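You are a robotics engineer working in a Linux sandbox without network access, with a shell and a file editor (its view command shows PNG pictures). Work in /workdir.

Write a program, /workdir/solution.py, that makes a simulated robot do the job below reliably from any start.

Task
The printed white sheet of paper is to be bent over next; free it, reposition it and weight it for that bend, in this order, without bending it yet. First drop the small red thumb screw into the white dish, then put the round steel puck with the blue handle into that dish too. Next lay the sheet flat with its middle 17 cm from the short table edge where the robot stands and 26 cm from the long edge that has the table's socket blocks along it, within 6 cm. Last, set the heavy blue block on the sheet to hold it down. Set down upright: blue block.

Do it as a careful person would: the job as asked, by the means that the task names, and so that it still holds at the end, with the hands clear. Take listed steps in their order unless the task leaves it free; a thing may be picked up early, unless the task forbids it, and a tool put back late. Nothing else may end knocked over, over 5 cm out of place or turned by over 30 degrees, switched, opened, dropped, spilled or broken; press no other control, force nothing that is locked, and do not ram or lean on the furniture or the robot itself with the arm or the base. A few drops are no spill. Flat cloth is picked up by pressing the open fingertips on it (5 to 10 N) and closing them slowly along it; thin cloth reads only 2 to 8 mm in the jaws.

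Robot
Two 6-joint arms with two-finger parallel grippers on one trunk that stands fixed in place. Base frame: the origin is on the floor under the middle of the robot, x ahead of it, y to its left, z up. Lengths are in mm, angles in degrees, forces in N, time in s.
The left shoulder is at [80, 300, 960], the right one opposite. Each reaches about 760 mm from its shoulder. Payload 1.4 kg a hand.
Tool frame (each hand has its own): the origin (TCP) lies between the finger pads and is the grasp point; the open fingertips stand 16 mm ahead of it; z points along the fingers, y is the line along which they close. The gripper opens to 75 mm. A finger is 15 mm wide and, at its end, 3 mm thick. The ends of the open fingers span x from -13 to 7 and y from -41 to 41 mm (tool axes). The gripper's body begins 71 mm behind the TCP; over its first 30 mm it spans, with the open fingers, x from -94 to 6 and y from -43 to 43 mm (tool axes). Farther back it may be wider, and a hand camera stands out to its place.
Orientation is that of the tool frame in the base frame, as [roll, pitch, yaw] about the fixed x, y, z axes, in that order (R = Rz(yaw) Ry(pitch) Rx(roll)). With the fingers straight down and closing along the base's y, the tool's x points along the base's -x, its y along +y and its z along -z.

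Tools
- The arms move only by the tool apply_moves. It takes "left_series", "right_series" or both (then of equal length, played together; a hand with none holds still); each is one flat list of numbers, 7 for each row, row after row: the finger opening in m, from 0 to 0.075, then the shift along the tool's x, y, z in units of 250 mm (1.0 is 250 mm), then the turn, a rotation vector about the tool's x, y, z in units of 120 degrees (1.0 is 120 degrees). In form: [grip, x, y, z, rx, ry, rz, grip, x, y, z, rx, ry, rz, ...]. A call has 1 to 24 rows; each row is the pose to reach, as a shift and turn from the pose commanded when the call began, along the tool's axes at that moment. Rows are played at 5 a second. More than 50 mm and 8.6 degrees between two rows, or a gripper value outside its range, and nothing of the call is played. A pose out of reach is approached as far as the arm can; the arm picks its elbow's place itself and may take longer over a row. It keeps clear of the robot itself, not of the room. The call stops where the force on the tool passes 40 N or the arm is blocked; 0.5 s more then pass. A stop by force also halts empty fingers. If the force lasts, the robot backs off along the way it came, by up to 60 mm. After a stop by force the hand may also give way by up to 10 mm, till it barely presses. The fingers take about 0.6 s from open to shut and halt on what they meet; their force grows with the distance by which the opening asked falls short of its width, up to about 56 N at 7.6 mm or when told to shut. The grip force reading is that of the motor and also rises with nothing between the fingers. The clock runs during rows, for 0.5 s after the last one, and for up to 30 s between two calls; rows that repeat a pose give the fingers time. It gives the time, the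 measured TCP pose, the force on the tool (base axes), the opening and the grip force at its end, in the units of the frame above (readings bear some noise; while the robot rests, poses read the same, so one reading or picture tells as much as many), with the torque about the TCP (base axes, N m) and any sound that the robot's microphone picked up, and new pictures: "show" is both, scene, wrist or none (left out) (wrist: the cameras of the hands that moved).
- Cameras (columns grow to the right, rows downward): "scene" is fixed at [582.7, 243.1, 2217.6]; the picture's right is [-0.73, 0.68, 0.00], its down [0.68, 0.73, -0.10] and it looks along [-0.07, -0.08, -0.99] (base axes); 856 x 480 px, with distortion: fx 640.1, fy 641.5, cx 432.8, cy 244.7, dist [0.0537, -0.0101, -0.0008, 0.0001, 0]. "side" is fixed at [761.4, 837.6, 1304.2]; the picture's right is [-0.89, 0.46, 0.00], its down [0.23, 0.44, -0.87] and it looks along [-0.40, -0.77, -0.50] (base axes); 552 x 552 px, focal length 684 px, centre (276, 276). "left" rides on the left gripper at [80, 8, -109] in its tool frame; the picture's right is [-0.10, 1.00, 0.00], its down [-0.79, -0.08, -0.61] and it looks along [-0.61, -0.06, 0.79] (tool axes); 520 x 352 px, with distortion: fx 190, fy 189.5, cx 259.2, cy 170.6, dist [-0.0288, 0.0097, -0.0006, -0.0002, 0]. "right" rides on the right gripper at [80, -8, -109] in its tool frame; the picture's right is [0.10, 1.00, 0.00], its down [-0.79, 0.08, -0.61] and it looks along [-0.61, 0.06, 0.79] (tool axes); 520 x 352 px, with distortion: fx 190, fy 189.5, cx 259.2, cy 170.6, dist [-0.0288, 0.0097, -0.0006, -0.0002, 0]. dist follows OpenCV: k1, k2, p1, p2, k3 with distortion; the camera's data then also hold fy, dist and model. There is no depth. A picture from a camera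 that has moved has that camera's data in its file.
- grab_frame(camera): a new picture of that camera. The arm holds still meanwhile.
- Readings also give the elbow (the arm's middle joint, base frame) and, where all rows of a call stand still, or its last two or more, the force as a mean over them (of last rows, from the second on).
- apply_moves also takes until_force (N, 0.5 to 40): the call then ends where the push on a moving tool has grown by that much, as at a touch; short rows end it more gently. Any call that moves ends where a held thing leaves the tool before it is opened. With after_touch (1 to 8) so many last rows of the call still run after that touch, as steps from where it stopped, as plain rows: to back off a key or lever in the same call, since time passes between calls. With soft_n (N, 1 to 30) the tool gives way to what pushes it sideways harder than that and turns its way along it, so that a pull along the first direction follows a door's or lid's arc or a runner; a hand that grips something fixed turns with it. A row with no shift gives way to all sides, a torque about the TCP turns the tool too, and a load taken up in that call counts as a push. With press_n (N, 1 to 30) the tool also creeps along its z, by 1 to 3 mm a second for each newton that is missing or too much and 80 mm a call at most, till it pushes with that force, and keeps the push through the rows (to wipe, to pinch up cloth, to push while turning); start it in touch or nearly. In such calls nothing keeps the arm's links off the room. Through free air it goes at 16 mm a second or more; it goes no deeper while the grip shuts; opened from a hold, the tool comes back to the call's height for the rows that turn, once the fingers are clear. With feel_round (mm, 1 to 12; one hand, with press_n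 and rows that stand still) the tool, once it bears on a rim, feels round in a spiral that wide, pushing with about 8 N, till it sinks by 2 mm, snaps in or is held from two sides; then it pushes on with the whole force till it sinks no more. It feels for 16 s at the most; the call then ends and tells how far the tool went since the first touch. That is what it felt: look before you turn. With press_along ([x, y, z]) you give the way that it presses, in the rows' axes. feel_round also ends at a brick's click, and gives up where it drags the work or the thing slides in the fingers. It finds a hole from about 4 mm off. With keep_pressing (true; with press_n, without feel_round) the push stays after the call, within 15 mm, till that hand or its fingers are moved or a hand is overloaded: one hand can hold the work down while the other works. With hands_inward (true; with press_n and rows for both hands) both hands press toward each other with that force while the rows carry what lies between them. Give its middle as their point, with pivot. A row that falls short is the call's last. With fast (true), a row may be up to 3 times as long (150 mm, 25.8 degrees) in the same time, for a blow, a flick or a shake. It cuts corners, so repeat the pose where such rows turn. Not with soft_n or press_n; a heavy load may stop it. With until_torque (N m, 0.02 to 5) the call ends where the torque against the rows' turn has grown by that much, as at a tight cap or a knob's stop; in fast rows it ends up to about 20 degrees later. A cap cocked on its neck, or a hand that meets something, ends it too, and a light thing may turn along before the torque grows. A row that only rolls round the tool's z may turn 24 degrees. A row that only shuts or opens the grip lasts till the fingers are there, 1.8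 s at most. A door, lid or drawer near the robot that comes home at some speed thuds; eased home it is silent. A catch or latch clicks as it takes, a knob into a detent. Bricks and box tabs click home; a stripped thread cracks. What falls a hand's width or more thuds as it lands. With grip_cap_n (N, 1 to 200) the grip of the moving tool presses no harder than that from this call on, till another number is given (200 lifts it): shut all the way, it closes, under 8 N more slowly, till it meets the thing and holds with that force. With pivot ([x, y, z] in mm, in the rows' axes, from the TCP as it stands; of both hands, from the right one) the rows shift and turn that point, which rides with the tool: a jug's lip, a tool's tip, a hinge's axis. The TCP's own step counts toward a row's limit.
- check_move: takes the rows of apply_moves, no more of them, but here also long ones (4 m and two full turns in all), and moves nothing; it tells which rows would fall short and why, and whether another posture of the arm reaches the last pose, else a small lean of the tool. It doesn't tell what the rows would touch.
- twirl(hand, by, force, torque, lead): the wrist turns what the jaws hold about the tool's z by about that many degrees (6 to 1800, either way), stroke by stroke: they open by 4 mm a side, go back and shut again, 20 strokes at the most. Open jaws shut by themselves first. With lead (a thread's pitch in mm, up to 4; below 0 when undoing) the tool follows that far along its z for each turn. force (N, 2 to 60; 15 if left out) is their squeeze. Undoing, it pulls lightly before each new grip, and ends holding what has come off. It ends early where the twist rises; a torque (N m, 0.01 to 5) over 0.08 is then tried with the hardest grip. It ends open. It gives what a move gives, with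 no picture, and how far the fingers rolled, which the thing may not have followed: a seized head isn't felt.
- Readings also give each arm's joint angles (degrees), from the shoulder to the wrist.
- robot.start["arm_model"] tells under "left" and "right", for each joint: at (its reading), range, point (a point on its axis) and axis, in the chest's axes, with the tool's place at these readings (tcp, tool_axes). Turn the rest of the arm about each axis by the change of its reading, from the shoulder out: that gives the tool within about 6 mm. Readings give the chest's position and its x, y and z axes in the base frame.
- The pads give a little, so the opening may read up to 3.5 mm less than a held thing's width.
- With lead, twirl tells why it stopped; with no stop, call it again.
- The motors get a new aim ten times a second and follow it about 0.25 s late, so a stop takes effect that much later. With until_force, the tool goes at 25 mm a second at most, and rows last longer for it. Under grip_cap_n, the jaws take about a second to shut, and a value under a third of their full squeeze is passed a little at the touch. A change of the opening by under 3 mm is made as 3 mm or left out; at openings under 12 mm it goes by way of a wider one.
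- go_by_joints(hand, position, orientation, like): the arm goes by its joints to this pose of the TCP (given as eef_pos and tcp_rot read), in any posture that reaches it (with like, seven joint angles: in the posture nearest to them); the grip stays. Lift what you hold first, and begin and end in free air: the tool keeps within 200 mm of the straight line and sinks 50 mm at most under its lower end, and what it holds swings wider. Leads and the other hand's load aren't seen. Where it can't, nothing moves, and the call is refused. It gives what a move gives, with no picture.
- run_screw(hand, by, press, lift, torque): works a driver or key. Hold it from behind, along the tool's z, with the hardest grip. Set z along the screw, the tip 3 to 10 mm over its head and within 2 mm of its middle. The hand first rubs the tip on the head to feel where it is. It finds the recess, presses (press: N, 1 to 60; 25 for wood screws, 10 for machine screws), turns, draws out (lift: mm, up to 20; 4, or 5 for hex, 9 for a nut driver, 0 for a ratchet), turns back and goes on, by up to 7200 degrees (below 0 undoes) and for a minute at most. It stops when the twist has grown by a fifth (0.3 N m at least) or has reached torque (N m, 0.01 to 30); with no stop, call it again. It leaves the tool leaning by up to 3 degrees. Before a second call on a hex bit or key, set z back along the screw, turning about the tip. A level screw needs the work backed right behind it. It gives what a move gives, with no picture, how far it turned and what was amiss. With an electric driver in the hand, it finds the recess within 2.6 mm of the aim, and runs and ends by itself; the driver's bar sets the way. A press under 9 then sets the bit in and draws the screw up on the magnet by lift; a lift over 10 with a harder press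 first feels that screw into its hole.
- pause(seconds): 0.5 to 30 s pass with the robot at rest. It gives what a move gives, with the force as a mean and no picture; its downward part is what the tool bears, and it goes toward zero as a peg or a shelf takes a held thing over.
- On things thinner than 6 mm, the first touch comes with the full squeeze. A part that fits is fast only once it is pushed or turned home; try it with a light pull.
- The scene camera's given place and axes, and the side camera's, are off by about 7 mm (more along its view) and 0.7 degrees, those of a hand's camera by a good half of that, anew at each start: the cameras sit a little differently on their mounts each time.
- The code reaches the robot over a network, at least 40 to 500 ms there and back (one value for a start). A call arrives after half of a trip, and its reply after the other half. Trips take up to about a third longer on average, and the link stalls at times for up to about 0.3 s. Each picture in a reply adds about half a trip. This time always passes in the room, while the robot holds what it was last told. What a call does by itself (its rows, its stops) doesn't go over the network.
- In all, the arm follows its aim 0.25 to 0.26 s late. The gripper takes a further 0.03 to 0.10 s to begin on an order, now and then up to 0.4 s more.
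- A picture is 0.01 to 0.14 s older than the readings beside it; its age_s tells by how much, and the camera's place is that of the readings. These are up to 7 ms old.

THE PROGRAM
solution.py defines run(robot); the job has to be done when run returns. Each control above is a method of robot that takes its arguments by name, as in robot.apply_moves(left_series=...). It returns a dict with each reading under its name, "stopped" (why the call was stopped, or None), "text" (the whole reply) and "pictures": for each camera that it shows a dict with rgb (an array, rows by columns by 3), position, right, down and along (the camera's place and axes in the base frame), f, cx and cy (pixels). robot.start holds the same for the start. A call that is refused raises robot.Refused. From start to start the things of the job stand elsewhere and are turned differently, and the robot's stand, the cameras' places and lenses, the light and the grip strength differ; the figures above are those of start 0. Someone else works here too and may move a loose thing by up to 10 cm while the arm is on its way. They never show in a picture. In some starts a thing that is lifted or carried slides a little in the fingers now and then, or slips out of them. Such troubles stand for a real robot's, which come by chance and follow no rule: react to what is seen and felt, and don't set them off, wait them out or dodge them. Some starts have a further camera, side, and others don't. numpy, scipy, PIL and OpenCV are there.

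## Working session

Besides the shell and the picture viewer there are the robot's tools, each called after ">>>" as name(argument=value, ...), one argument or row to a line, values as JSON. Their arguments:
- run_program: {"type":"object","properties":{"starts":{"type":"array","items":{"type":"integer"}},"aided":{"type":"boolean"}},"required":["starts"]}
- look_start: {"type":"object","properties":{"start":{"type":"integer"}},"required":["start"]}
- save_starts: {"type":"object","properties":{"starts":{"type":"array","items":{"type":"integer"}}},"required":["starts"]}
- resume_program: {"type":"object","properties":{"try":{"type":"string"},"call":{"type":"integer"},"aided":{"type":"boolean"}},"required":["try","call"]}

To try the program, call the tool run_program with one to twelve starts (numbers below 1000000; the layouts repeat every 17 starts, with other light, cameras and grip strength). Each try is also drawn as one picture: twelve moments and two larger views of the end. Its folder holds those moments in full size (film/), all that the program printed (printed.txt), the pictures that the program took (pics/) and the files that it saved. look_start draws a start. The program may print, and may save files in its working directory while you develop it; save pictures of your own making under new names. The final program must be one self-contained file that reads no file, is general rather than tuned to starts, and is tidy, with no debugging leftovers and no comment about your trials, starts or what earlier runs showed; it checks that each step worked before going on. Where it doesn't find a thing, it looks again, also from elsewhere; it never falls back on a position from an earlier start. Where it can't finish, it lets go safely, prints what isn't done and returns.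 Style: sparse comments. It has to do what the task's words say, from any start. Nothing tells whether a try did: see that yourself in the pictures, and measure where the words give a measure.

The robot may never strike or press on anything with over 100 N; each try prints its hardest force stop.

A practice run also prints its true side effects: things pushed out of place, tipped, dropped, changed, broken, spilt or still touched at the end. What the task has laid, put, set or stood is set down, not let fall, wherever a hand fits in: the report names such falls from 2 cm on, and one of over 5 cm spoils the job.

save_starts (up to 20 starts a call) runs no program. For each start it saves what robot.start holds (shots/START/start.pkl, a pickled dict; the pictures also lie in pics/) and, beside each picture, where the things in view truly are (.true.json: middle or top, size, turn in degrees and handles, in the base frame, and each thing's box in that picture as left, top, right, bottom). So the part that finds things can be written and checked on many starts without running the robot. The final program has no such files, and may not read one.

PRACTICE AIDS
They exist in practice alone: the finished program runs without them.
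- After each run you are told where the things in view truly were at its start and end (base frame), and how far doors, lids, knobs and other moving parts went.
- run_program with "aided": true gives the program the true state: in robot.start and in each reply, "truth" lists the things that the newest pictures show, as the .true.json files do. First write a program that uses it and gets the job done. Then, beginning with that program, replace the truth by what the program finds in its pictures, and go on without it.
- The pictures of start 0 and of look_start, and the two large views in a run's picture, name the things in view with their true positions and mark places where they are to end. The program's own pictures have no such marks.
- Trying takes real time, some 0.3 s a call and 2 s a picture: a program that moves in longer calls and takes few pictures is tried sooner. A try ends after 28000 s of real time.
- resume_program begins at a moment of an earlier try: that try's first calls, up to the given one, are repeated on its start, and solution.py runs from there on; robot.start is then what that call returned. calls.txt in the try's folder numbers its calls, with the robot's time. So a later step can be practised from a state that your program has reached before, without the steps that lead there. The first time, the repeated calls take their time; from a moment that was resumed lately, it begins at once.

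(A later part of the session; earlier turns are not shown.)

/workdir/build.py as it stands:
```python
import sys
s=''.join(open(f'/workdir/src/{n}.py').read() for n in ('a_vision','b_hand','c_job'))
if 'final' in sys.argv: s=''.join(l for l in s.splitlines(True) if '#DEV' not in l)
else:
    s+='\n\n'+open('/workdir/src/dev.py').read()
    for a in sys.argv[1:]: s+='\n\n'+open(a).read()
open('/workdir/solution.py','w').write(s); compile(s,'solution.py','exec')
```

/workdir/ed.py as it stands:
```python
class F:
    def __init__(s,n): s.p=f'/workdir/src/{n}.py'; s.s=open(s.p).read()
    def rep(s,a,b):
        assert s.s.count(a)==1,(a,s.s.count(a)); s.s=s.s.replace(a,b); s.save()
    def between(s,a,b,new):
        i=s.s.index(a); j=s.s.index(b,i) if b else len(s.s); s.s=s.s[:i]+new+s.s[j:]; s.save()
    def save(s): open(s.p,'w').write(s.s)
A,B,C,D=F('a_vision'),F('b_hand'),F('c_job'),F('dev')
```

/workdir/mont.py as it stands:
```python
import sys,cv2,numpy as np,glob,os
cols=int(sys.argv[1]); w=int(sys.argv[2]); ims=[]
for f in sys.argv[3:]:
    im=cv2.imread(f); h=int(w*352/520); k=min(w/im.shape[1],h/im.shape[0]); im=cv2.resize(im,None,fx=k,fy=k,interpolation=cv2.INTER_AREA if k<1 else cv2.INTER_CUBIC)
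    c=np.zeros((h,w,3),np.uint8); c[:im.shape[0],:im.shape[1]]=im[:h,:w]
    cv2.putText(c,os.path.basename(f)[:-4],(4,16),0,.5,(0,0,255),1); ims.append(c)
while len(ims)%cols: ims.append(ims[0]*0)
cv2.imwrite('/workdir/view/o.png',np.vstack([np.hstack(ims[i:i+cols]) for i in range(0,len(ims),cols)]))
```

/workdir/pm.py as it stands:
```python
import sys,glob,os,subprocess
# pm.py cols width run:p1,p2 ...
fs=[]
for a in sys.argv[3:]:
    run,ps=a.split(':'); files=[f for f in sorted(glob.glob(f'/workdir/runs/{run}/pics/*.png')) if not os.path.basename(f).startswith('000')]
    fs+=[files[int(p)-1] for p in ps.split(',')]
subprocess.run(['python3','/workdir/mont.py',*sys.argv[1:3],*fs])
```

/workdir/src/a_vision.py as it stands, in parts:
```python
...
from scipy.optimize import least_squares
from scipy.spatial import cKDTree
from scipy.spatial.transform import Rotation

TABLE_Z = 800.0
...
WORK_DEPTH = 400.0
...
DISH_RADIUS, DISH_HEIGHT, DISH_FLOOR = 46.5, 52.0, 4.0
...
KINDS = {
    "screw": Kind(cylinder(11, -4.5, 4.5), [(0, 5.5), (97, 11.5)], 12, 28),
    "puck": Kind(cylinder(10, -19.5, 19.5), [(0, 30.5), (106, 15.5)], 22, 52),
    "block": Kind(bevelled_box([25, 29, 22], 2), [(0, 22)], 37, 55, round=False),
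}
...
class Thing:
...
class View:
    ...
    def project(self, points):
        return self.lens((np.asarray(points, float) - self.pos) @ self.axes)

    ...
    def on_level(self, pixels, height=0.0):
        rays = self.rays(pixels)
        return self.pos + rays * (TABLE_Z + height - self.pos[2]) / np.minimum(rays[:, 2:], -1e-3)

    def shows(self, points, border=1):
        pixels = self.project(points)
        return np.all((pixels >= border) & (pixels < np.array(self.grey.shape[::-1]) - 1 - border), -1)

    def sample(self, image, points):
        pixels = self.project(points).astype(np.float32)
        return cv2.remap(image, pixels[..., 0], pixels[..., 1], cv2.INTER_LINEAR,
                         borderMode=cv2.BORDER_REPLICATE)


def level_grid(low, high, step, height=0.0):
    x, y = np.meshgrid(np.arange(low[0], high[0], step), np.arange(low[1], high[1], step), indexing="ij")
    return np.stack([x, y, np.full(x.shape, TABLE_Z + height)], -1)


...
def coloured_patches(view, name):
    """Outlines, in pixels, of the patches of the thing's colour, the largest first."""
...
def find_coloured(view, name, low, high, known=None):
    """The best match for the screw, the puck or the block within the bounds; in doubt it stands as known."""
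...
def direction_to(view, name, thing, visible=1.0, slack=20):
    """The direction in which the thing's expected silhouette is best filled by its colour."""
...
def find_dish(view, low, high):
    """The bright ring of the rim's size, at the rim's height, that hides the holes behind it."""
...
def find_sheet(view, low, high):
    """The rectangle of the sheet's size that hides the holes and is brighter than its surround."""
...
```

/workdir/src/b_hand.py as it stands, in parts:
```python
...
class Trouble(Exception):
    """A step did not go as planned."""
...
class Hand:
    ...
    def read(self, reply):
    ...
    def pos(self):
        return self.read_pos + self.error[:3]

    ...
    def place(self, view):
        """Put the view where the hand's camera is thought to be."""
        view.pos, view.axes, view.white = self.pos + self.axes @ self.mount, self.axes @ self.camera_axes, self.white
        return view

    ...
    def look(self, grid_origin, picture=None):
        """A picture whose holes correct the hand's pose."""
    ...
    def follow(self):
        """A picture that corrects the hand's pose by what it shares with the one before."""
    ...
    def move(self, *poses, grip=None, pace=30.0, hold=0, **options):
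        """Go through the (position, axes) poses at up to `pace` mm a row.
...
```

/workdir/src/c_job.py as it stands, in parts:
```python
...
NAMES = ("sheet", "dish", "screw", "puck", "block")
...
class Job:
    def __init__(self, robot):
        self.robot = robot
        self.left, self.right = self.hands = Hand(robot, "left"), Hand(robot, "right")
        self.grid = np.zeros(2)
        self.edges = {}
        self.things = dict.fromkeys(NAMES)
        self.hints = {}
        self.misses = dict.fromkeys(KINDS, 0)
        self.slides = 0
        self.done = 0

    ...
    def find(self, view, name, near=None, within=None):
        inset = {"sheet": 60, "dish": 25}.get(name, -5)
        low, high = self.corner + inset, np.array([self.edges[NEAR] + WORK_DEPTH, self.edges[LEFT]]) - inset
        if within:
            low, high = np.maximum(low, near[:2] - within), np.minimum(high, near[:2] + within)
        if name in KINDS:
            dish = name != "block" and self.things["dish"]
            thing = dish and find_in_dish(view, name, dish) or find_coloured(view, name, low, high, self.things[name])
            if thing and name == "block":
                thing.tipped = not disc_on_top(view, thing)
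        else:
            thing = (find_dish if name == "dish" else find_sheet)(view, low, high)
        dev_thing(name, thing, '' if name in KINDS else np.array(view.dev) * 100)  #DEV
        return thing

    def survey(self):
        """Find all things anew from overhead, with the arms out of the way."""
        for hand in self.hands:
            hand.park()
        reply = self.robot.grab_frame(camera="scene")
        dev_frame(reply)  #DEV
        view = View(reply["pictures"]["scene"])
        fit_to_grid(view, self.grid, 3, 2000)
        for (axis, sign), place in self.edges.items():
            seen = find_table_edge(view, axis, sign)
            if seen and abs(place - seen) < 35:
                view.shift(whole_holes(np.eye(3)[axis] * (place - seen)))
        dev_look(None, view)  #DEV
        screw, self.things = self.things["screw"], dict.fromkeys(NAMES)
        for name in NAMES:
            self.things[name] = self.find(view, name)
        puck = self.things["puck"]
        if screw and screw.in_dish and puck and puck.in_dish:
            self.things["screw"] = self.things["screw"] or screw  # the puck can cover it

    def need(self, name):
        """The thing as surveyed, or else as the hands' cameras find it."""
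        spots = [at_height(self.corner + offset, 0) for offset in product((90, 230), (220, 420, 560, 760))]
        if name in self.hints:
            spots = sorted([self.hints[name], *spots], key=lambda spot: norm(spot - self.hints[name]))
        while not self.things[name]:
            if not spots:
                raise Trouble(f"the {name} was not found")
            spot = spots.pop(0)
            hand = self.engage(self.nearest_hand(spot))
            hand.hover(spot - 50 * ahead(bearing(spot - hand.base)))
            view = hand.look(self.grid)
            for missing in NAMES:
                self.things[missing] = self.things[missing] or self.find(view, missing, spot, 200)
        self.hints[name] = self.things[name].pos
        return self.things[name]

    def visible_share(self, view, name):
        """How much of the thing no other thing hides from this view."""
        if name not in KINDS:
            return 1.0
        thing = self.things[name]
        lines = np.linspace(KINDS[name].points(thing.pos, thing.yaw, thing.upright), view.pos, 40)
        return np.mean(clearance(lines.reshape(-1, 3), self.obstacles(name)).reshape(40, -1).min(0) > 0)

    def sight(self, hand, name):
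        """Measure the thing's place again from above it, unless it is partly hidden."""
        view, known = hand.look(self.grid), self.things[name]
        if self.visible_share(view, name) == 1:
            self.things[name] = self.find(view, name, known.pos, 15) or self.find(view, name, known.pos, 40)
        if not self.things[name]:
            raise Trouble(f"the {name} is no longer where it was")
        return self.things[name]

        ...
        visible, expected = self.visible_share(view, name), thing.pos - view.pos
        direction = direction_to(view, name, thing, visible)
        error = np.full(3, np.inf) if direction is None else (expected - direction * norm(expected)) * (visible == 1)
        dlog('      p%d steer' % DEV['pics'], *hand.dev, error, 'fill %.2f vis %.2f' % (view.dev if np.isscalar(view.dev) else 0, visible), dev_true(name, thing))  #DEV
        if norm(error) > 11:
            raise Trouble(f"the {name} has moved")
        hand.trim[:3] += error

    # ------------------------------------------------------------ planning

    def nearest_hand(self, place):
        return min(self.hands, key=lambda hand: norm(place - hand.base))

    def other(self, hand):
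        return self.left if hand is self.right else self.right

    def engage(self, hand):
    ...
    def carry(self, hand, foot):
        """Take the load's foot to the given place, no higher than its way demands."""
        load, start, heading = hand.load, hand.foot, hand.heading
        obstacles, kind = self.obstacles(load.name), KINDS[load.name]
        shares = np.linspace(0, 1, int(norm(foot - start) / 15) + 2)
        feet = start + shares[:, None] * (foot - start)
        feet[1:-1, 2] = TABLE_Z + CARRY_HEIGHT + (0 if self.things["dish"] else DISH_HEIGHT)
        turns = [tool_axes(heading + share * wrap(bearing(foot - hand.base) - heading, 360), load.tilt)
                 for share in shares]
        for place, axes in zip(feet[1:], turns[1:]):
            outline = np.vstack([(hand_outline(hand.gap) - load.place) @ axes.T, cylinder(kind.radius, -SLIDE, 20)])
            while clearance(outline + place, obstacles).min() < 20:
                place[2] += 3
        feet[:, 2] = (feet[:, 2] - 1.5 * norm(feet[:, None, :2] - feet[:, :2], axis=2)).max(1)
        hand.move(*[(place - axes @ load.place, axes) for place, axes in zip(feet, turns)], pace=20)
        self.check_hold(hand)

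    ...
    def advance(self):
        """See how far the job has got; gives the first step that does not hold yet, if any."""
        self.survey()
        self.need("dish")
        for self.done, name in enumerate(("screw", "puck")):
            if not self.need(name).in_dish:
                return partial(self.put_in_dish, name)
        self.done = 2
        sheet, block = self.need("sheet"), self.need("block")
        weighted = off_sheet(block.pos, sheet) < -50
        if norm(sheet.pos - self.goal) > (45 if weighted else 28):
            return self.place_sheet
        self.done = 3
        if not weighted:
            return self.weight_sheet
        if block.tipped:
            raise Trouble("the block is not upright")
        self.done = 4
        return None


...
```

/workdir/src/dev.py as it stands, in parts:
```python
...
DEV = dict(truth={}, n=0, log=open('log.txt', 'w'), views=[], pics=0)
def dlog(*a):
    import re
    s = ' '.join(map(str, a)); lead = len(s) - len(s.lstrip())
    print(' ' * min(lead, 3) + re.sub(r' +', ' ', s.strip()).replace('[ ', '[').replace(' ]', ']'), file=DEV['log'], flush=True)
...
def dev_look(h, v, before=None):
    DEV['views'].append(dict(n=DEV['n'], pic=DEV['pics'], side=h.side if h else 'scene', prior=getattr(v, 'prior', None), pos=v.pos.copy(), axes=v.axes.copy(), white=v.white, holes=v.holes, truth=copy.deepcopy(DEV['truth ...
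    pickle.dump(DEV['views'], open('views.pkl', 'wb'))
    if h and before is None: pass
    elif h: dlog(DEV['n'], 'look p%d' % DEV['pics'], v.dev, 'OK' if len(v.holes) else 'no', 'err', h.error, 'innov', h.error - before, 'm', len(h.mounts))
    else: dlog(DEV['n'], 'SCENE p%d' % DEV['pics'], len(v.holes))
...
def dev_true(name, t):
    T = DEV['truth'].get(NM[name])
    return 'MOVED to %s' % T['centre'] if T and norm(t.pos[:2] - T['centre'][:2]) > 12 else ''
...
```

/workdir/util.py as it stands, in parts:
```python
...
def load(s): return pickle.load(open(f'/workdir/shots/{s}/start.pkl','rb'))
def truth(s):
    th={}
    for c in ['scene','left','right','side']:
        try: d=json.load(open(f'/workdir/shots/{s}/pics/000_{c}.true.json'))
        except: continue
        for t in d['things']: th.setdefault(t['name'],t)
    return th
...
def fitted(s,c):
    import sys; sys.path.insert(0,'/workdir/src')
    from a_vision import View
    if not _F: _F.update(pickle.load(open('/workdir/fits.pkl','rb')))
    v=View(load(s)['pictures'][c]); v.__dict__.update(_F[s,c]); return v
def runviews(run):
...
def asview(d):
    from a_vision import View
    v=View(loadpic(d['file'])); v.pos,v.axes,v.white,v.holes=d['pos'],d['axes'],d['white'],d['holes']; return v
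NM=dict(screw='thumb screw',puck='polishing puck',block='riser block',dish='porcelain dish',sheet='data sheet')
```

View /workdir/view/o.png

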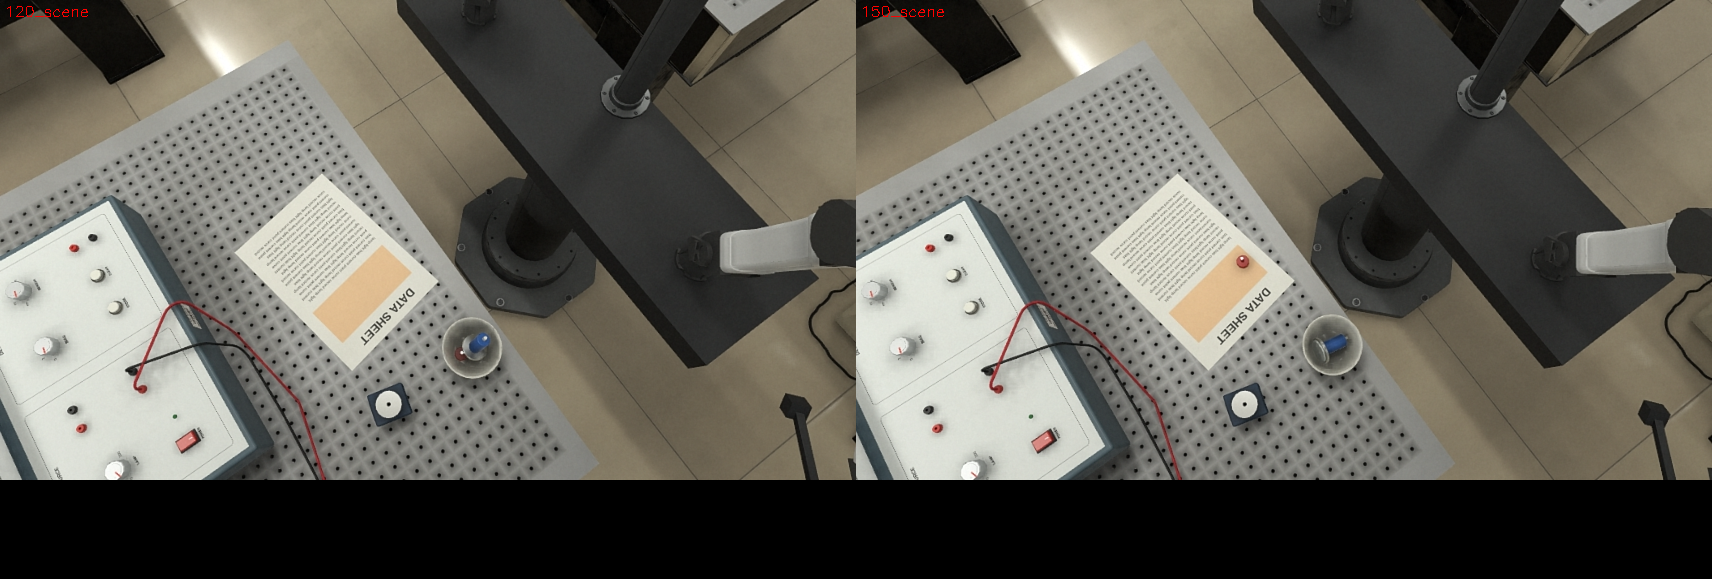

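```bash
cd /workdir && cat > t17.py <<'E'
from util import *
import sys,glob; sys.path.insert(0,'src')
from a_vision import *
from multiprocessing import Pool
np.set_printoptions(precision=2,suppress=True,linewidth=250)
def comp(view,low,high,c):
    step, border = 2.0, 29
    points = level_grid(np.array(low) - border * step, np.array(high) + border * step, step, DISH_HEIGHT - 1)
    shown = view.shows(points)
    grey = cv2.GaussianBlur(view.sample(view.grey, points), (0, 0), 0.7)
    slope = np.array(np.gradient(grey)) * shown
    slope /= np.hypot(norm(slope, axis=0), 0.015)
    offsets = np.mgrid[-border:border + 1, -border:border + 1] * step
    radius = np.maximum(norm(offsets, axis=0), 1)
    ring = np.exp(-0.5 * ((radius - DISH_RADIUS - 2) / 1.5) ** 2)
    score = -sum(cv2.filter2D(slope[k], -1, ring / ring.sum() * offsets[k] / radius) for k in (0, 1))
    colour = view.rgb / view.white
    inside = (radius < DISH_RADIUS - 4).astype(np.float32)
    sh=[]
    for a,b in ((.55,1.35),(.45,1.4),(.35,1.45)):
        plain = ((colour.min(2) > a) & (colour.max(2) < b * colour.min(2))).astype(np.float32)
        sh.append(cv2.filter2D(view.sample(plain, points) * shown, -1, inside / inside.sum()))
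    hd=np.full(score.shape,99.)
    if len(view.holes):
        holes = view.on_level(view.project(view.holes), DISH_HEIGHT - 1)
        hd=cKDTree(holes).query(points, k=2)[0][..., 1]
    ok=np.zeros(score.shape,bool); ok[border:-border,border:-border]=1
    d=norm(points[...,:2]-c,axis=2)
    at=np.unravel_index((score*(d<12)).argmax(),score.shape)
    return [score[at],*(s[at] for s in sh),hd[at],d[at],*((score*ok*(d>25)*(hd>DISH_RADIUS-4)*(s>t)).max() for s in sh for t in (.5,.3))]
def one(run):
    out=[]
    try: ds=runviews(run)
    except Exception as e: return out
    for d in ds:
        T=d['truth'].get(NM['dish'])
        if not T or 'dish' not in d.get('asked',[]): continue
        c=np.array(T['centre'][:2]); v=asview(d)
        if d['side']=='scene': out.append((0,run,d['pic'],comp(v,[400,-475],[800,560],c)))
        else: out.append((1,run,d['pic'],comp(v,c-80,c+80,c)))
    return out
if __name__=='__main__':
    runs=[r.split('/')[-1] for p in sys.argv[1:] for r in glob.glob(f'runs/{p}*')]
    R=sum(Pool(8).map(one,runs),[])
    pickle.dump(R,open('t17.pkl','wb'))
    for k in (0,1):
        S=[r for r in R if r[0]==k]; a=np.array([r[3] for r in S]); print(k,len(a)); print(np.percentile(a,[0,1,5,50,95,100],axis=0))
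        for col in (0,1,4): print([(S[i][1],S[i][2],round(a[i,col],2)) for i in np.argsort(a[:,col])[:5]])
E
nproc; time python3 t17.py 010 011 013 017
```

```text
2
0 296
[[ 0.57  0.45  0.66  0.76 40.33  0.    0.24  0.24  0.24  0.24  0.24  0.24]
 [ 0.69  0.53  0.71  0.76 48.35  0.    0.25  0.25  0.25  0.25  0.25  0.25]
 [ 0.75  0.61  0.75  0.8  50.6   0.    0.3   0.3   0.3   0.3   0.3   0.3 ]
 [ 0.85  0.76  0.85  0.88 53.84  1.41  0.38  0.38  0.38  0.38  0.38  0.38]
 [ 0.93  1.    1.    1.   59.37  2.24  0.5   0.5   0.5   0.5   0.5   0.5 ]
 [ 0.95  1.    1.    1.   63.    3.16  0.6   0.6   0.6   0.6   0.6   0.6 ]]
[('011_start16', 17, np.float64(0.57)), ('017_start43', 24, np.float64(0.68)), ('017_start43', 37, np.float64(0.69)), ('017_start43', 26, np.float64(0.69)), ('017_start43', 30, np.float64(0.7))]
[('017_start44', 24, np.float64(0.45)), ('013_start11', 33, np.float64(0.5)), ('017_start44', 39, np.float64(0.52)), ('017_start44', 30, np.float64(0.53)), ('017_start44', 45, np.float64(0.54))]
[('010_start1', 26, np.float64(40.33)), ('011_start23', 30, np.float64(42.47)), ('011_start23', 27, np.float64(42.47)), ('013_start31', 19, np.float64(48.66)), ('013_start31', 17, np.float64(48.66))]
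1 97
[[ 0.39  0.69  0.74  0.75 49.87  0.    0.    0.    0.    0.    0.    0.  ]
 [ 0.41  0.72  0.74  0.76 49.96  0.    0.    0.    0.    0.    0.    0.  ]
 [ 0.43  0.76  0.78  0.79 50.53  0.    0.02  0.04  0.02  0.04  0.03  0.04]
 [ 0.66  0.86  0.89  0.9  52.87  0.    0.19  0.2   0.2   0.2   0.2   0.2 ]
 [ 0.84  1.    1.    1.   58.16  2.83  0.34  0.34  0.34  0.34  0.34  0.34]
 [ 0.92  1.    1.    1.   99.    6.32  0.54  0.54  0.54  0.54  0.54  0.54]]
[('011_start16', 15, np.float64(0.39)), ('010_start3', 15, np.float64(0.41)), ('010_start3', 8, np.float64(0.42)), ('017_start35', 15, np.float64(0.42)), ('011_start20', 16, np.float64(0.43))]
[('010_start6', 15, np.float64(0.69)), ('011_start15', 15, np.float64(0.72)), ('017_start37', 16, np.float64(0.73)), ('010_start2', 15, np.float64(0.74)), ('010_start1', 15, np.float64(0.75))]
[('011_start0', 16, np.float64(49.87)), ('017_start39', 9, np.float64(49.97)), ('017_start44', 35, np.float64(50.15)), ('017_start44', 22, np.float64(50.31)), ('011_start19', 15, np.float64(50.49))]
real	0m52.771s
user	1m32.274s
sys	0m8.382s
```

```bash
cd /workdir && python3 - <<'E'
s=open('t17.py').read()
i=s.index("    colour = view.rgb"); j=s.index("def one")
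s=s[:i]+'''    z=slope[0]+1j*slope[1]; n=(offsets[0]+1j*offsets[1])/radius
    def harm(k,r,w):
        f=z**k/np.maximum(abs(z),1e-6)**(k-1); g=np.exp(-0.5*((radius-r)/w)**2); g=g/g.sum()*(-n)**k
        return cv2.filter2D(f.real.astype('f'),-1,g.real)+cv2.filter2D(f.imag.astype('f'),-1,g.imag)
    h2=harm(2,48.5,1.5); h3=harm(3,48.5,1.5); b2=harm(2,46.5,2.5); b4=harm(4,46.5,2.5)
    S=[score,(score+h2)/2,(score+h2+h3)/3,(score+b2)/2,(score+b2+b4)/3,b2,b4]
    hd=np.full(score.shape,99.)
    if len(view.holes):
        holes = view.on_level(view.project(view.holes), DISH_HEIGHT - 1)
        hd=cKDTree(holes).query(points, k=3)[0][..., 2]
    ok=np.zeros(score.shape,bool); ok[border:-border,border:-border]=1
    d=norm(points[...,:2]-c,axis=2)
    return [*((s*(d<12)*(hd>40)).max() for s in S),*((s*ok*(d>25)*(hd>40)).max() for s in S),*((s*ok*(d>25)).max() for s in S)]
'''+s[j:]
s=s.replace("for col in (0,1,4): print(","for col in (4,): print(")
open('t18.py','w').write(s)
E
time python3 t18.py 010 011 013 017
```

```text
0 296
[[0.57 0.66 0.59 0.68 0.65 0.72 0.52 0.27 0.2  0.17 0.19 0.15 0.25 0.13 0.33 0.25 0.21 0.25 0.19 0.3  0.17]
 [0.69 0.71 0.66 0.7  0.65 0.73 0.54 0.3  0.21 0.18 0.21 0.16 0.27 0.14 0.34 0.26 0.22 0.25 0.2  0.3  0.17]
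 [0.75 0.75 0.69 0.76 0.69 0.77 0.58 0.31 0.24 0.2  0.24 0.18 0.29 0.15 0.35 0.28 0.24 0.27 0.21 0.31 0.18]
 [0.85 0.85 0.81 0.83 0.77 0.81 0.65 0.38 0.3  0.27 0.29 0.23 0.37 0.19 0.41 0.32 0.28 0.31 0.24 0.38 0.21]
 [0.93 0.92 0.9  0.87 0.81 0.85 0.72 0.5  0.4  0.34 0.4  0.32 0.54 0.24 0.5  0.4  0.34 0.4  0.32 0.54 0.25]
 [0.95 0.94 0.92 0.89 0.83 0.86 0.74 0.6  0.47 0.41 0.49 0.38 0.61 0.29 0.6  0.47 0.41 0.49 0.38 0.61 0.29]]
[('017_start43', 37, np.float32(0.65)), ('017_start43', 30, np.float32(0.65)), ('017_start43', 26, np.float32(0.65)), ('017_start43', 24, np.float32(0.65)), ('017_start45', 35, np.float32(0.66))]
1 97
[[0.39 0.35 0.35 0.29 0.27 0.23 0.23 0.13 0.1  0.07 0.08 0.05 0.1  0.   0.29 0.2  0.16 0.2  0.13 0.2  0.12]
 [0.41 0.41 0.41 0.4  0.36 0.37 0.32 0.15 0.1  0.07 0.1  0.06 0.12 0.07 0.29 0.2  0.17 0.22 0.14 0.21 0.14]
 [0.43 0.46 0.45 0.44 0.44 0.46 0.39 0.17 0.11 0.09 0.12 0.07 0.16 0.11 0.31 0.22 0.18 0.22 0.16 0.23 0.15]
 [0.66 0.64 0.6  0.61 0.57 0.59 0.5  0.25 0.19 0.16 0.19 0.14 0.26 0.16 0.38 0.27 0.23 0.28 0.2  0.29 0.18]
 [0.84 0.84 0.79 0.78 0.71 0.77 0.62 0.38 0.26 0.23 0.27 0.2  0.34 0.23 0.5  0.37 0.31 0.38 0.28 0.35 0.23]
 [0.92 0.91 0.88 0.84 0.78 0.8  0.65 0.54 0.38 0.32 0.38 0.3  0.49 0.28 0.54 0.43 0.36 0.42 0.31 0.49 0.28]]
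[('011_start22', 9, np.float32(0.27)), ('011_start22', 22, np.float32(0.36)), ('011_start20', 16, np.float32(0.43)), ('011_start16', 15, np.float32(0.43)), ('010_start7', 15, np.float32(0.43))]
real	0m29.322s
user	0m51.717s
sys	0m4.294s
```

```bash
cd /workdir && python3 - <<'E'
s=open('t18.py').read()
i=s.index("    h2=harm"); j=s.index("    hd=np.full")
s=s[:i]+'''    H={k:harm(k,46.5,2.5) for k in (2,4,6,8)}; G={k:harm(k,47.5,2) for k in (1,2,4,6,8)}
    S=[(H[2]+H[4]+H[6])/3,(H[4]+H[6]+H[8])/3,(H[2]+H[4]+H[6]+H[8])/4,(G[2]+G[4]+G[6])/3,(G[2]+G[4]+G[6]+G[8])/4,(G[1]+G[2]+G[4]+G[6]+G[8])/5,(G[1]+G[4]+G[6])/3]
'''+s[j:]
open('t18.py','w').write(s)
E
time python3 t18.py 010 011 013 017
```

```text
0 296
[[0.53  nan  nan 0.49  nan  nan 0.39 0.1   nan  nan 0.11  nan  nan 0.13 0.14  nan  nan 0.16  nan  nan 0.15]
 [0.55  nan  nan 0.54  nan  nan 0.39 0.11  nan  nan 0.12  nan  nan 0.13 0.15  nan  nan 0.17  nan  nan 0.15]
 [0.59  nan  nan 0.58  nan  nan 0.44 0.13  nan  nan 0.14  nan  nan 0.14 0.16  nan  nan 0.17  nan  nan 0.16]
 [0.66  nan  nan 0.67  nan  nan 0.58 0.16  nan  nan 0.18  nan  nan 0.17 0.2   nan  nan 0.21  nan  nan 0.19]
 [0.72  nan  nan 0.74  nan  nan 0.71 0.25  nan  nan 0.26  nan  nan 0.28 0.26  nan  nan 0.26  nan  nan 0.28]
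 [0.74  nan  nan 0.78  nan  nan 0.74 0.31  nan  nan 0.32  nan  nan 0.29 0.31  nan  nan 0.32  nan  nan 0.29]]
[('010_start2', 25, np.float32(0.59)), ('010_start2', 19, np.float32(0.6)), ('010_start2', 17, np.float32(0.61)), ('013_start16', 50, np.float32(0.63)), ('011_start16', 17, np.float32(0.63))]
1 97
[[0.16  nan  nan 0.19  nan  nan 0.23 0.03  nan  nan 0.04  nan  nan 0.03 0.08  nan  nan 0.09  nan  nan 0.1 ]
 [0.29  nan  nan 0.29  nan  nan 0.27 0.04  nan  nan 0.05  nan  nan 0.04 0.09  nan  nan 0.1   nan  nan 0.1 ]
 [0.39  nan  nan 0.41  nan  nan 0.32 0.06  nan  nan 0.06  nan  nan 0.05 0.1   nan  nan 0.11  nan  nan 0.12]
 [0.49  nan  nan 0.52  nan  nan 0.45 0.12  nan  nan 0.12  nan  nan 0.11 0.14  nan  nan 0.15  nan  nan 0.16]
 [0.62  nan  nan 0.66  nan  nan 0.56 0.18  nan  nan 0.19  nan  nan 0.17 0.18  nan  nan 0.19  nan  nan 0.2 ]
 [0.65  nan  nan 0.73  nan  nan 0.69 0.21  nan  nan 0.22  nan  nan 0.25 0.21  nan  nan 0.22  nan  nan 0.25]]
[('013_start33', 9, np.float32(nan)), ('017_start43', 15, np.float32(nan)), ('013_start11', 31, np.float32(nan)), ('013_start11', 11, np.float32(nan)), ('013_start27', 21, np.float32(nan))]/workdir/t18.py:19: RuntimeWarning: overflow encountered in divide
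  f=z**k/np.maximum(abs(z),1e-6)**(k-1); g=np.exp(-0.5*((radius-r)/w)**2); g=g/g.sum()*(-n)**k
/workdir/t18.py:19: RuntimeWarning: invalid value encountered in divide
  f=z**k/np.maximum(abs(z),1e-6)**(k-1); g=np.exp(-0.5*((radius-r)/w)**2); g=g/g.sum()*(-n)**k
/workdir/t18.py:19: RuntimeWarning: overflow encountered in divide
  f=z**k/np.maximum(abs(z),1e-6)**(k-1); g=np.exp(-0.5*((radius-r)/w)**2); g=g/g.sum()*(-n)**k
/workdir/t18.py:19: RuntimeWarning: invalid value encountered in divide
  f=z**k/np.maximum(abs(z),1e-6)**(k-1); g=np.exp(-0.5*((radius-r)/w)**2); g=g/g.sum()*(-n)**k
/workdir/t18.py:19: RuntimeWarning: overflow encountered in divide
  f=z**k/np.maximum(abs(z),1e-6)**(k-1); g=np.exp(-0.5*((radius-r)/w)**2); g=g/g.sum()*(-n)**k
/workdir/t18.py:19: RuntimeWarning: invalid value encountered in divide
  f=z**k/np.maximum(abs(z),1e-6)**(k-1); g=np.exp(-0.5*((radius-r)/w)**2); g=g/g.sum()*(-n)**k
/workdir/t18.py:19: RuntimeWarning: overflow encountered in divide
  f=z**k/np.maximum(abs(z),1e-6)**(k-1); g=np.exp(-0.5*((radius-r)/w)**2); g=g/g.sum()*(-n)**k
/workdir/t18.py:19: RuntimeWarning: invalid value encountered in divide
  f=z**k/np.maximum(abs(z),1e-6)**(k-1); g=np.exp(-0.5*((radius-r)/w)**2); g=g/g.sum()*(-n)**k
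/workdir/t18.py:19: RuntimeWarning: overflow encountered in divide
  f=z**k/np.maximum(abs(z),1e-6)**(k-1); g=np.exp(-0.5*((radius-r)/w)**2); g=g/g.sum()*(-n)**k
/workdir/t18.py:19: RuntimeWarning: invalid value encountered in divide
  f=z**k/np.maximum(abs(z),1e-6)**(k-1); g=np.exp(-0.5*((radius-r)/w)**2); g=g/g.sum()*(-n)**k
/workdir/t18.py:19: RuntimeWarning: overflow encountered in divide
  f=z**k/np.maximum(abs(z),1e-6)**(k-1); g=np.exp(-0.5*((radius-r)/w)**2); g=g/g.sum()*(-n)**k
/workdir/t18.py:19: RuntimeWarning: invalid value encountered in divide
  f=z**k/np.maximum(abs(z),1e-6)**(k-1); g=np.exp(-0.5*((radius-r)/w)**2); g=g/g.sum()*(-n)**k
/workdir/t18.py:19: RuntimeWarning: overflow encountered in divide
  f=z**k/np.maximum(abs(z),1e-6)**(k-1); g=np.exp(-0.5*((radius-r)/w)**2); g=g/g.sum()*(-n)**k
/workdir/t18.py:19: RuntimeWarning: invalid value encountered in divide
  f=z**k/np.maximum(abs(z),1e-6)**(k-1); g=np.exp(-0.5*((radius-r)/w)**2); g=g/g.sum()*(-n)**k
/workdir/t18.py:19: RuntimeWarning: overflow encountered in divide
  f=z**k/np.maximum(abs(z),1e-6)**(k-1); g=np.exp(-0.5*((radius-r)/w)**2); g=g/g.sum()*(-n)**k
/workdir/t18.py:19: RuntimeWarning: invalid value encountered in divide
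  f=z**k/np.maximum(abs(z),1e-6)**(k-1); g=np.exp(-0.5*((radius-r)/w)**2); g=g/g.sum()*(-n)**k

real	0m43.555s
user	1m18.155s
sys	0m4.944s
```

```bash
cd /workdir && python3 - <<'E'
from ed import *
A.between("def find_dish(view, low, high):","def find_sheet",'''def find_dish(view, low, high):
    """The ring of the rim's size, at the rim's height, along which far more edges run than along any other."""
    step, border = 2.0, 29
    points = level_grid(np.array(low) - border * step, np.array(high) + border * step, step, DISH_HEIGHT - 1)
    slope = np.array(np.gradient(cv2.GaussianBlur(view.sample(view.grey, points), (0, 0), 0.7)))
    strength = view.shows(points) * norm(slope, axis=0) / np.hypot(norm(slope, axis=0), 0.015)
    offsets = np.mgrid[-border:border + 1, -border:border + 1] * step
    ring = np.exp(-0.5 * ((norm(offsets, axis=0) - DISH_RADIUS - 1) / 2) ** 2)
    score = sum(cv2.filter2D(strength * wave(order * np.arctan2(*slope)), -1, ring * wave(order * np.arctan2(*offsets)))
                for order, wave in product((2, 4, 6, 8), (np.cos, np.sin))) / (4 * ring.sum())

    score, points = score[border:-border, border:-border], points[border:-border, border:-border]
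    distance = norm(points - points[np.unravel_index(score.argmax(), score.shape)], axis=2)
    view.dev = (score.max(), score[distance > 25].max(initial=0))  #DEV
    if score.max() < max(0.27, 1.4 * score[distance > 25].max(initial=0)):
        return None
    weights = np.maximum(score - 0.8 * score.max(), 0) * (distance < 8)
    return Thing(np.tensordot(weights, points, 2) / weights.sum())


''')
E
cat > t17.py <<'E'
from util import *
import sys,glob; sys.path.insert(0,'src')
from a_vision import *
from multiprocessing import Pool
np.set_printoptions(precision=2,suppress=True,linewidth=250)
def comp(v,low,high,c,low2,high2):
    t=find_dish(v,low,high); a=v.dev
    f=find_dish(v,low2,high2); b=v.dev
    return [a[0],a[0]/max(a[1],.01),norm(t.pos[:2]-c) if t else 99,b[0],b[0]/max(b[1],.01),f is not None]
def one(run):
    out=[]
    if isinstance(run,int):
        v=fitted(run,'scene'); c=np.array(truth(run)[NM['dish']]['centre'][:2]); r=comp(v,[400,-475],[800,560],c,[400,-475],[800,c[1]-60]); r[2]=min(r[2],abs(r[2]-25),abs(r[2]-35)); return [(2,run,0,r)]
    for d in runviews(run):
        T=d['truth'].get(NM['dish'])
        if not T or 'dish' not in d.get('asked',[]): continue
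        c=np.array(T['centre'][:2]); v=asview(d)
        if d['side']=='scene': out.append((0,run,d['pic'],comp(v,[400,-475],[800,560],c,[400,-475],[800,c[1]-30])))
        else: out.append((1,run,d['pic'],comp(v,c-40,c+40,c,c+[-150,-200],c+[150,-20])))
    return out
if __name__=='__main__':
    runs=[r.split('/')[-1] for p in sys.argv[1:] for r in glob.glob(f'runs/{p}*')]+list(range(80))
    R=sum(Pool(2).map(one,runs),[])
    for k in (0,1,2):
        S=[r for r in R if r[0]==k]; a=np.array([r[3] for r in S]); print(k,len(a)); print(np.percentile(a,[0,1,5,50,95,100],axis=0))
        for col,sg in ((0,1),(2,-1)): print([(S[i][1],S[i][2],float(round(a[i,col],2))) for i in np.argsort(sg*a[:,col])[:4]])
E
python3 t17.py 010 011 013 017
```

```text
0 296
[[0.41 1.69 0.03 0.11 1.   0.  ]
 [0.47 2.18 0.17 0.12 1.   0.  ]
 [0.5  2.79 0.45 0.13 1.01 0.  ]
 [0.6  3.67 1.37 0.15 1.07 0.  ]
 [0.69 4.81 3.22 0.18 1.28 0.  ]
 [0.73 5.46 5.16 0.22 1.66 0.  ]]
[('017_start45', 35, 0.41), ('017_start45', 27, 0.45), ('017_start45', 29, 0.45), ('017_start43', 37, 0.47)]
[('017_start41', 19, 5.16), ('017_start41', 17, 5.11), ('017_start41', 33, 4.92), ('017_start41', 26, 4.4)]
1 97
[[ 0.17  1.14  0.29  0.08  1.    0.  ]
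 [ 0.25  2.19  0.37  0.09  1.    0.  ]
 [ 0.35  2.64  0.88  0.1   1.01  0.  ]
 [ 0.46  5.01  1.97  0.13  1.08  0.  ]
 [ 0.59  8.32  4.14  0.17  1.53  0.  ]
 [ 0.68 10.83 99.    0.28  2.25  1.  ]]
[('011_start22', 9, 0.17), ('011_start22', 22, 0.25), ('011_start15', 15, 0.33), ('013_start11', 31, 0.33)]
[('011_start22', 22, 99.0), ('011_start22', 9, 99.0), ('011_start16', 15, 7.04), ('010_start13', 20, 6.08)]
2 80
[[ 0.13  1.    0.25  0.12  1.    0.  ]
 [ 0.15  1.01  0.29  0.12  1.    0.  ]
 [ 0.16  1.02  0.47  0.13  1.    0.  ]
 [ 0.33  1.65  3.26  0.17  1.09  0.  ]
 [ 0.64  3.26 64.    0.22  1.44  0.  ]
 [ 0.67  4.38 64.    0.25  1.87  0.  ]]
[(25, 0, 0.13), (31, 0, 0.15), (8, 0, 0.16), (14, 0, 0.16)]
[(0, 0, 64.0), (1, 0, 64.0), (2, 0, 64.0), (6, 0, 64.0)]
```

```bash
cd /workdir && python3 - <<'E'
from ed import *
A.rep("""    score = sum(cv2.filter2D(strength * wave(order * np.arctan2(*slope)), -1, ring * wave(order * np.arctan2(*offsets)))
                for order, wave in product((2, 4, 6, 8), (np.cos, np.sin))) / (4 * ring.sum())
""","""    uphill, inward = np.arctan2(*slope), np.arctan2(*-offsets)
    score = sum(cv2.filter2D(strength * wave(order * uphill), -1, ring * wave(order * inward))
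                for order, wave in product((1, 2, 4, 6, 8), (np.cos, np.sin))) / (5 * ring.sum())
""")
E
sed -i 's/+list(range(80))//; s/for k in (0,1,2)/for k in (0,1)/' t17.py; python3 t17.py 010 011 013 017; python3 pm.py 2 640 011_start22:9,22 017_start45:35 011_start16:15
```

```text
0 296
[[0.42 2.13 0.12 0.11 1.   0.  ]
 [0.43 2.18 0.17 0.12 1.   0.  ]
 [0.47 2.54 0.45 0.13 1.01 0.  ]
 [0.59 3.51 1.17 0.15 1.08 0.  ]
 [0.7  4.61 2.7  0.2  1.4  0.  ]
 [0.73 5.37 3.52 0.23 1.65 0.  ]]
[('017_start43', 37, 0.42), ('017_start43', 30, 0.42), ('017_start45', 35, 0.42), ('017_start43', 26, 0.43)]
[('013_start26', 26, 3.52), ('013_start26', 32, 3.49), ('013_start26', 20, 3.46), ('013_start26', 18, 3.4)]
1 97
[[ 0.19  1.8   0.19  0.12  1.    0.  ]
 [ 0.25  2.36  0.2   0.12  1.    0.  ]
 [ 0.33  3.55  0.49  0.13  1.    0.  ]
 [ 0.45  5.82  1.58  0.15  1.13  0.  ]
 [ 0.57  9.5   3.72  0.19  1.49  0.  ]
 [ 0.69 11.44 99.    0.25  1.73  0.  ]]
[('011_start22', 9, 0.19), ('011_start22', 22, 0.26), ('017_start44', 22, 0.32), ('013_start27', 21, 0.32)]
[('011_start22', 22, 99.0), ('011_start22', 9, 99.0), ('011_start16', 15, 6.58), ('010_start13', 20, 6.48)]
```

View /workdir/view/o.png

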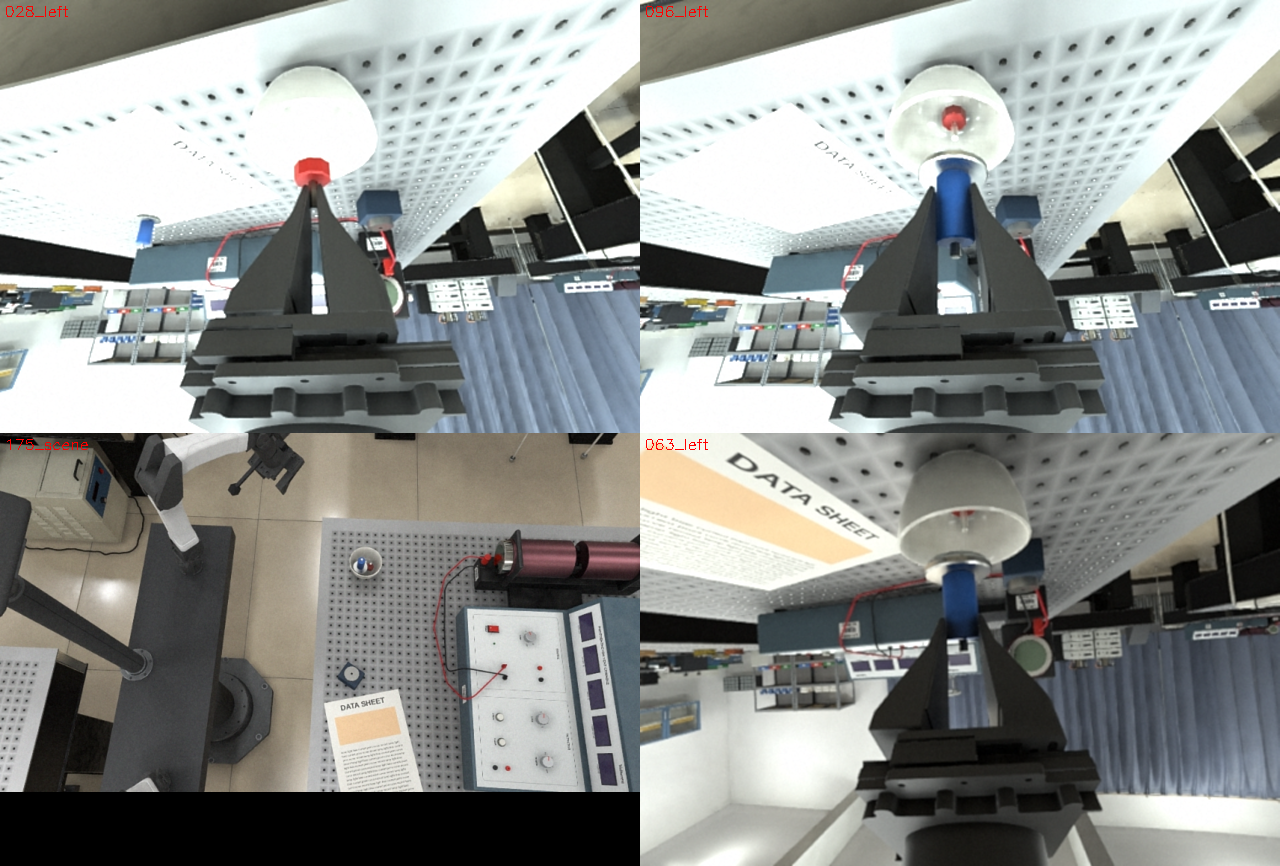

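```bash
cd /workdir && cat > t19.py <<'E'
from util import *
import sys,glob,re; sys.path.insert(0,'src')
from a_vision import *
from multiprocessing import Pool
np.set_printoptions(precision=2,suppress=True,linewidth=250)
def one(run):
    out=[]
    L=open(f'runs/{run}/log.txt').read()
    e=[np.median(np.array(re.findall(r'edge \(%s\) \[(.*?)\]'%k,L)[-1].split(),float)) for k in ('0, -1','1, -1','1, 1')]
    low,high=np.array(e[:2])-5,np.array([e[0]+WORK_DEPTH,e[2]])+5
    for d in runviews(run):
        if d['side']!='scene': continue
        v=asview(d)
        for n in KINDS:
            T=d['truth'].get(NM[n]); c=np.array(T['centre'][:2])
            find_coloured(v,n,low,high)
            for f in v.found:
                if norm(f.pos[:2]-c)>30 and f.misfit<1.5+.08*KINDS[n].radius+.5: out.append((run,d['pic'],n,f.pos[:2].round(),round(f.pos[0]-e[0]),round(f.misfit,1),f.upright))
            if n=='screw' and T['foot_top_z'][0]>802:
                D=np.r_[d['truth'][NM['dish']]['centre'][:2],852]
                a=[cv2.contourArea(o) for o in coloured_patches(v,n) if norm(v.on_level(o.mean(0),52)[0]-D)<46]
                if max(a,default=0)<25: out.append((run,d['pic'],'area',a))
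    return out
if __name__=='__main__':
    runs=[r.split('/')[-1] for p in sys.argv[1:] for r in glob.glob(f'runs/{p}*')]
    R=sum(Pool(2).map(one,runs),[]); seen=set()
    print(len(R))
    for r in R:
        if (r[0],r[2]) not in seen: print(*r)
        seen.add((r[0],r[2]))
E
time python3 t19.py 010 011 013 017
```

```text
64
010_start6 17 area [12.333363850833848]
010_start2 17 area [11.722276475746185]
010_start12 17 area [24.38886939175427]
010_start0 4 screw [736. 121.] 357 2.3 False
010_start9 23 area [15.666659037116915]
011_start15 17 area [5.722230699378997]
011_start21 18 area [7.8888821073342115]
011_start19 17 area [8.111095004715025]
011_start11 41 area [5.277723523788154]
011_start0 4 screw [736. 122.] 357 2.6 False
011_start0 18 area [9.999989827629179]
011_start23 17 area [9.000017801998183]
013_start33 24 area [19.33342997240834]
017_start34 19 area [9.444456312339753]
real	0m33.962s
user	1m2.157s
sys	0m0.506s
```

```bash
cd /workdir && cat fake.py; python3 - <<'E'
from ed import *
A.rep("def find_dish(view, low, high):","def find_dish(view, low, high, known=None):")
A.rep("""    distance = norm(points - points[np.unravel_index(score.argmax(), score.shape)], axis=2)
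""","""    if known:
        score *= np.interp(norm(points - known.pos, axis=2), [14, 24], [1.8, 1])
    distance = norm(points - points[np.unravel_index(score.argmax(), score.shape)], axis=2)
""")
A.rep("from scipy.spatial import cKDTree\n","")
C.rep("""        else:
            thing = (find_dish if name == "dish" else find_sheet)(view, low, high)
""","""        elif name == "dish":
            thing = find_dish(view, low, high, self.things[name])
        else:
            thing = find_sheet(view, low, high)
""")
C.between("        screw, self.things = self.things","    def need(",'''        screw, self.things = self.things["screw"], dict.fromkeys(NAMES)
        for name in NAMES:
            if name == "screw" and screw and screw.in_dish:  # the puck can cover it there
                self.things[name] = self.find(view, name, screw.pos, 120) or screw
            else:
                self.things[name] = self.find(view, name)

''')
C.between("    def sight(self","    # ------------------------------------------------------------ planning",'''    def doubt(self, name):
        """A thing that is missed from close by is sought anew, unless that has just confirmed its place."""
        if norm(self.hints[name] - self.doubted.get(name, 0)) > 6:
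            self.doubted[name] = self.hints[name]
            raise Trouble(f"the {name} is not seen where it was")

    def sight(self, hand, name):
        """Measure the thing's place again from above it, unless it is partly hidden."""
        view, known = hand.look(self.grid), self.things[name]
        if self.visible_share(view, name) == 1:
            seen = self.find(view, name, known.pos, 40 if name in KINDS else 110)
            if seen and norm(seen.pos - known.pos) < 45:
                self.things[name] = seen
            else:
                self.doubt(name)
        return self.things[name]

    def steer(self, hand, name):
        """Check from close by that the thing is still there, and trim the hand by the direction to it."""
        view, thing = hand.follow(), self.things[name]
        dev_look(hand, view)  #DEV
        visible, expected = self.visible_share(view, name), thing.pos - view.pos
        direction = direction_to(view, name, thing, visible)
        error = np.full(3, np.inf) if direction is None else (expected - direction * norm(expected)) * (visible == 1)
        dlog('      p%d steer' % DEV['pics'], *hand.dev, error, 'fill %.2f vis %.2f' % (view.dev if np.isscalar(view.dev) else 0, visible), dev_true(name, thing))  #DEV
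        if norm(error) < 11:
            hand.trim[:3] += error
        else:
            self.doubt(name)

''')
C.rep("        self.hints = {}\n","        self.hints, self.doubted = {}, {}\n")
C.rep("""        self.need("dish")
        for self.done, name in enumerate(("screw", "puck")):
            if not self.need(name).in_dish:
""","""        dish = self.need("dish")
        for self.done, name in enumerate(("screw", "puck")):
            thing = self.need(name)
            thing.in_dish |= norm((thing.pos - dish.pos)[:2]) < DISH_RADIUS - 14
            if not thing.in_dish:
""")
C.rep("""        hand.move(*[(place - axes @ load.place""","""        dlog('   CARRY', load.name, (feet[:, 2] - TABLE_Z).round().astype(int))  #DEV
        hand.move(*[(place - axes @ load.place""")
E
python3 build.py
```

```text
import pickle,os,sys,numpy as np
os.chdir('/tmp'); 
src=''.join(open(f'/workdir/src/{n}.py').read() for n in ('a_vision','b_hand','c_job'))
exec(''.join(l for l in src.splitlines(True) if '#DEV' not in l))
os.chdir('/workdir')
from util import *
np.set_printoptions(precision=1,suppress=True,linewidth=250)
class Rb:
    def __init__(s,n): s.start=load(n)
```

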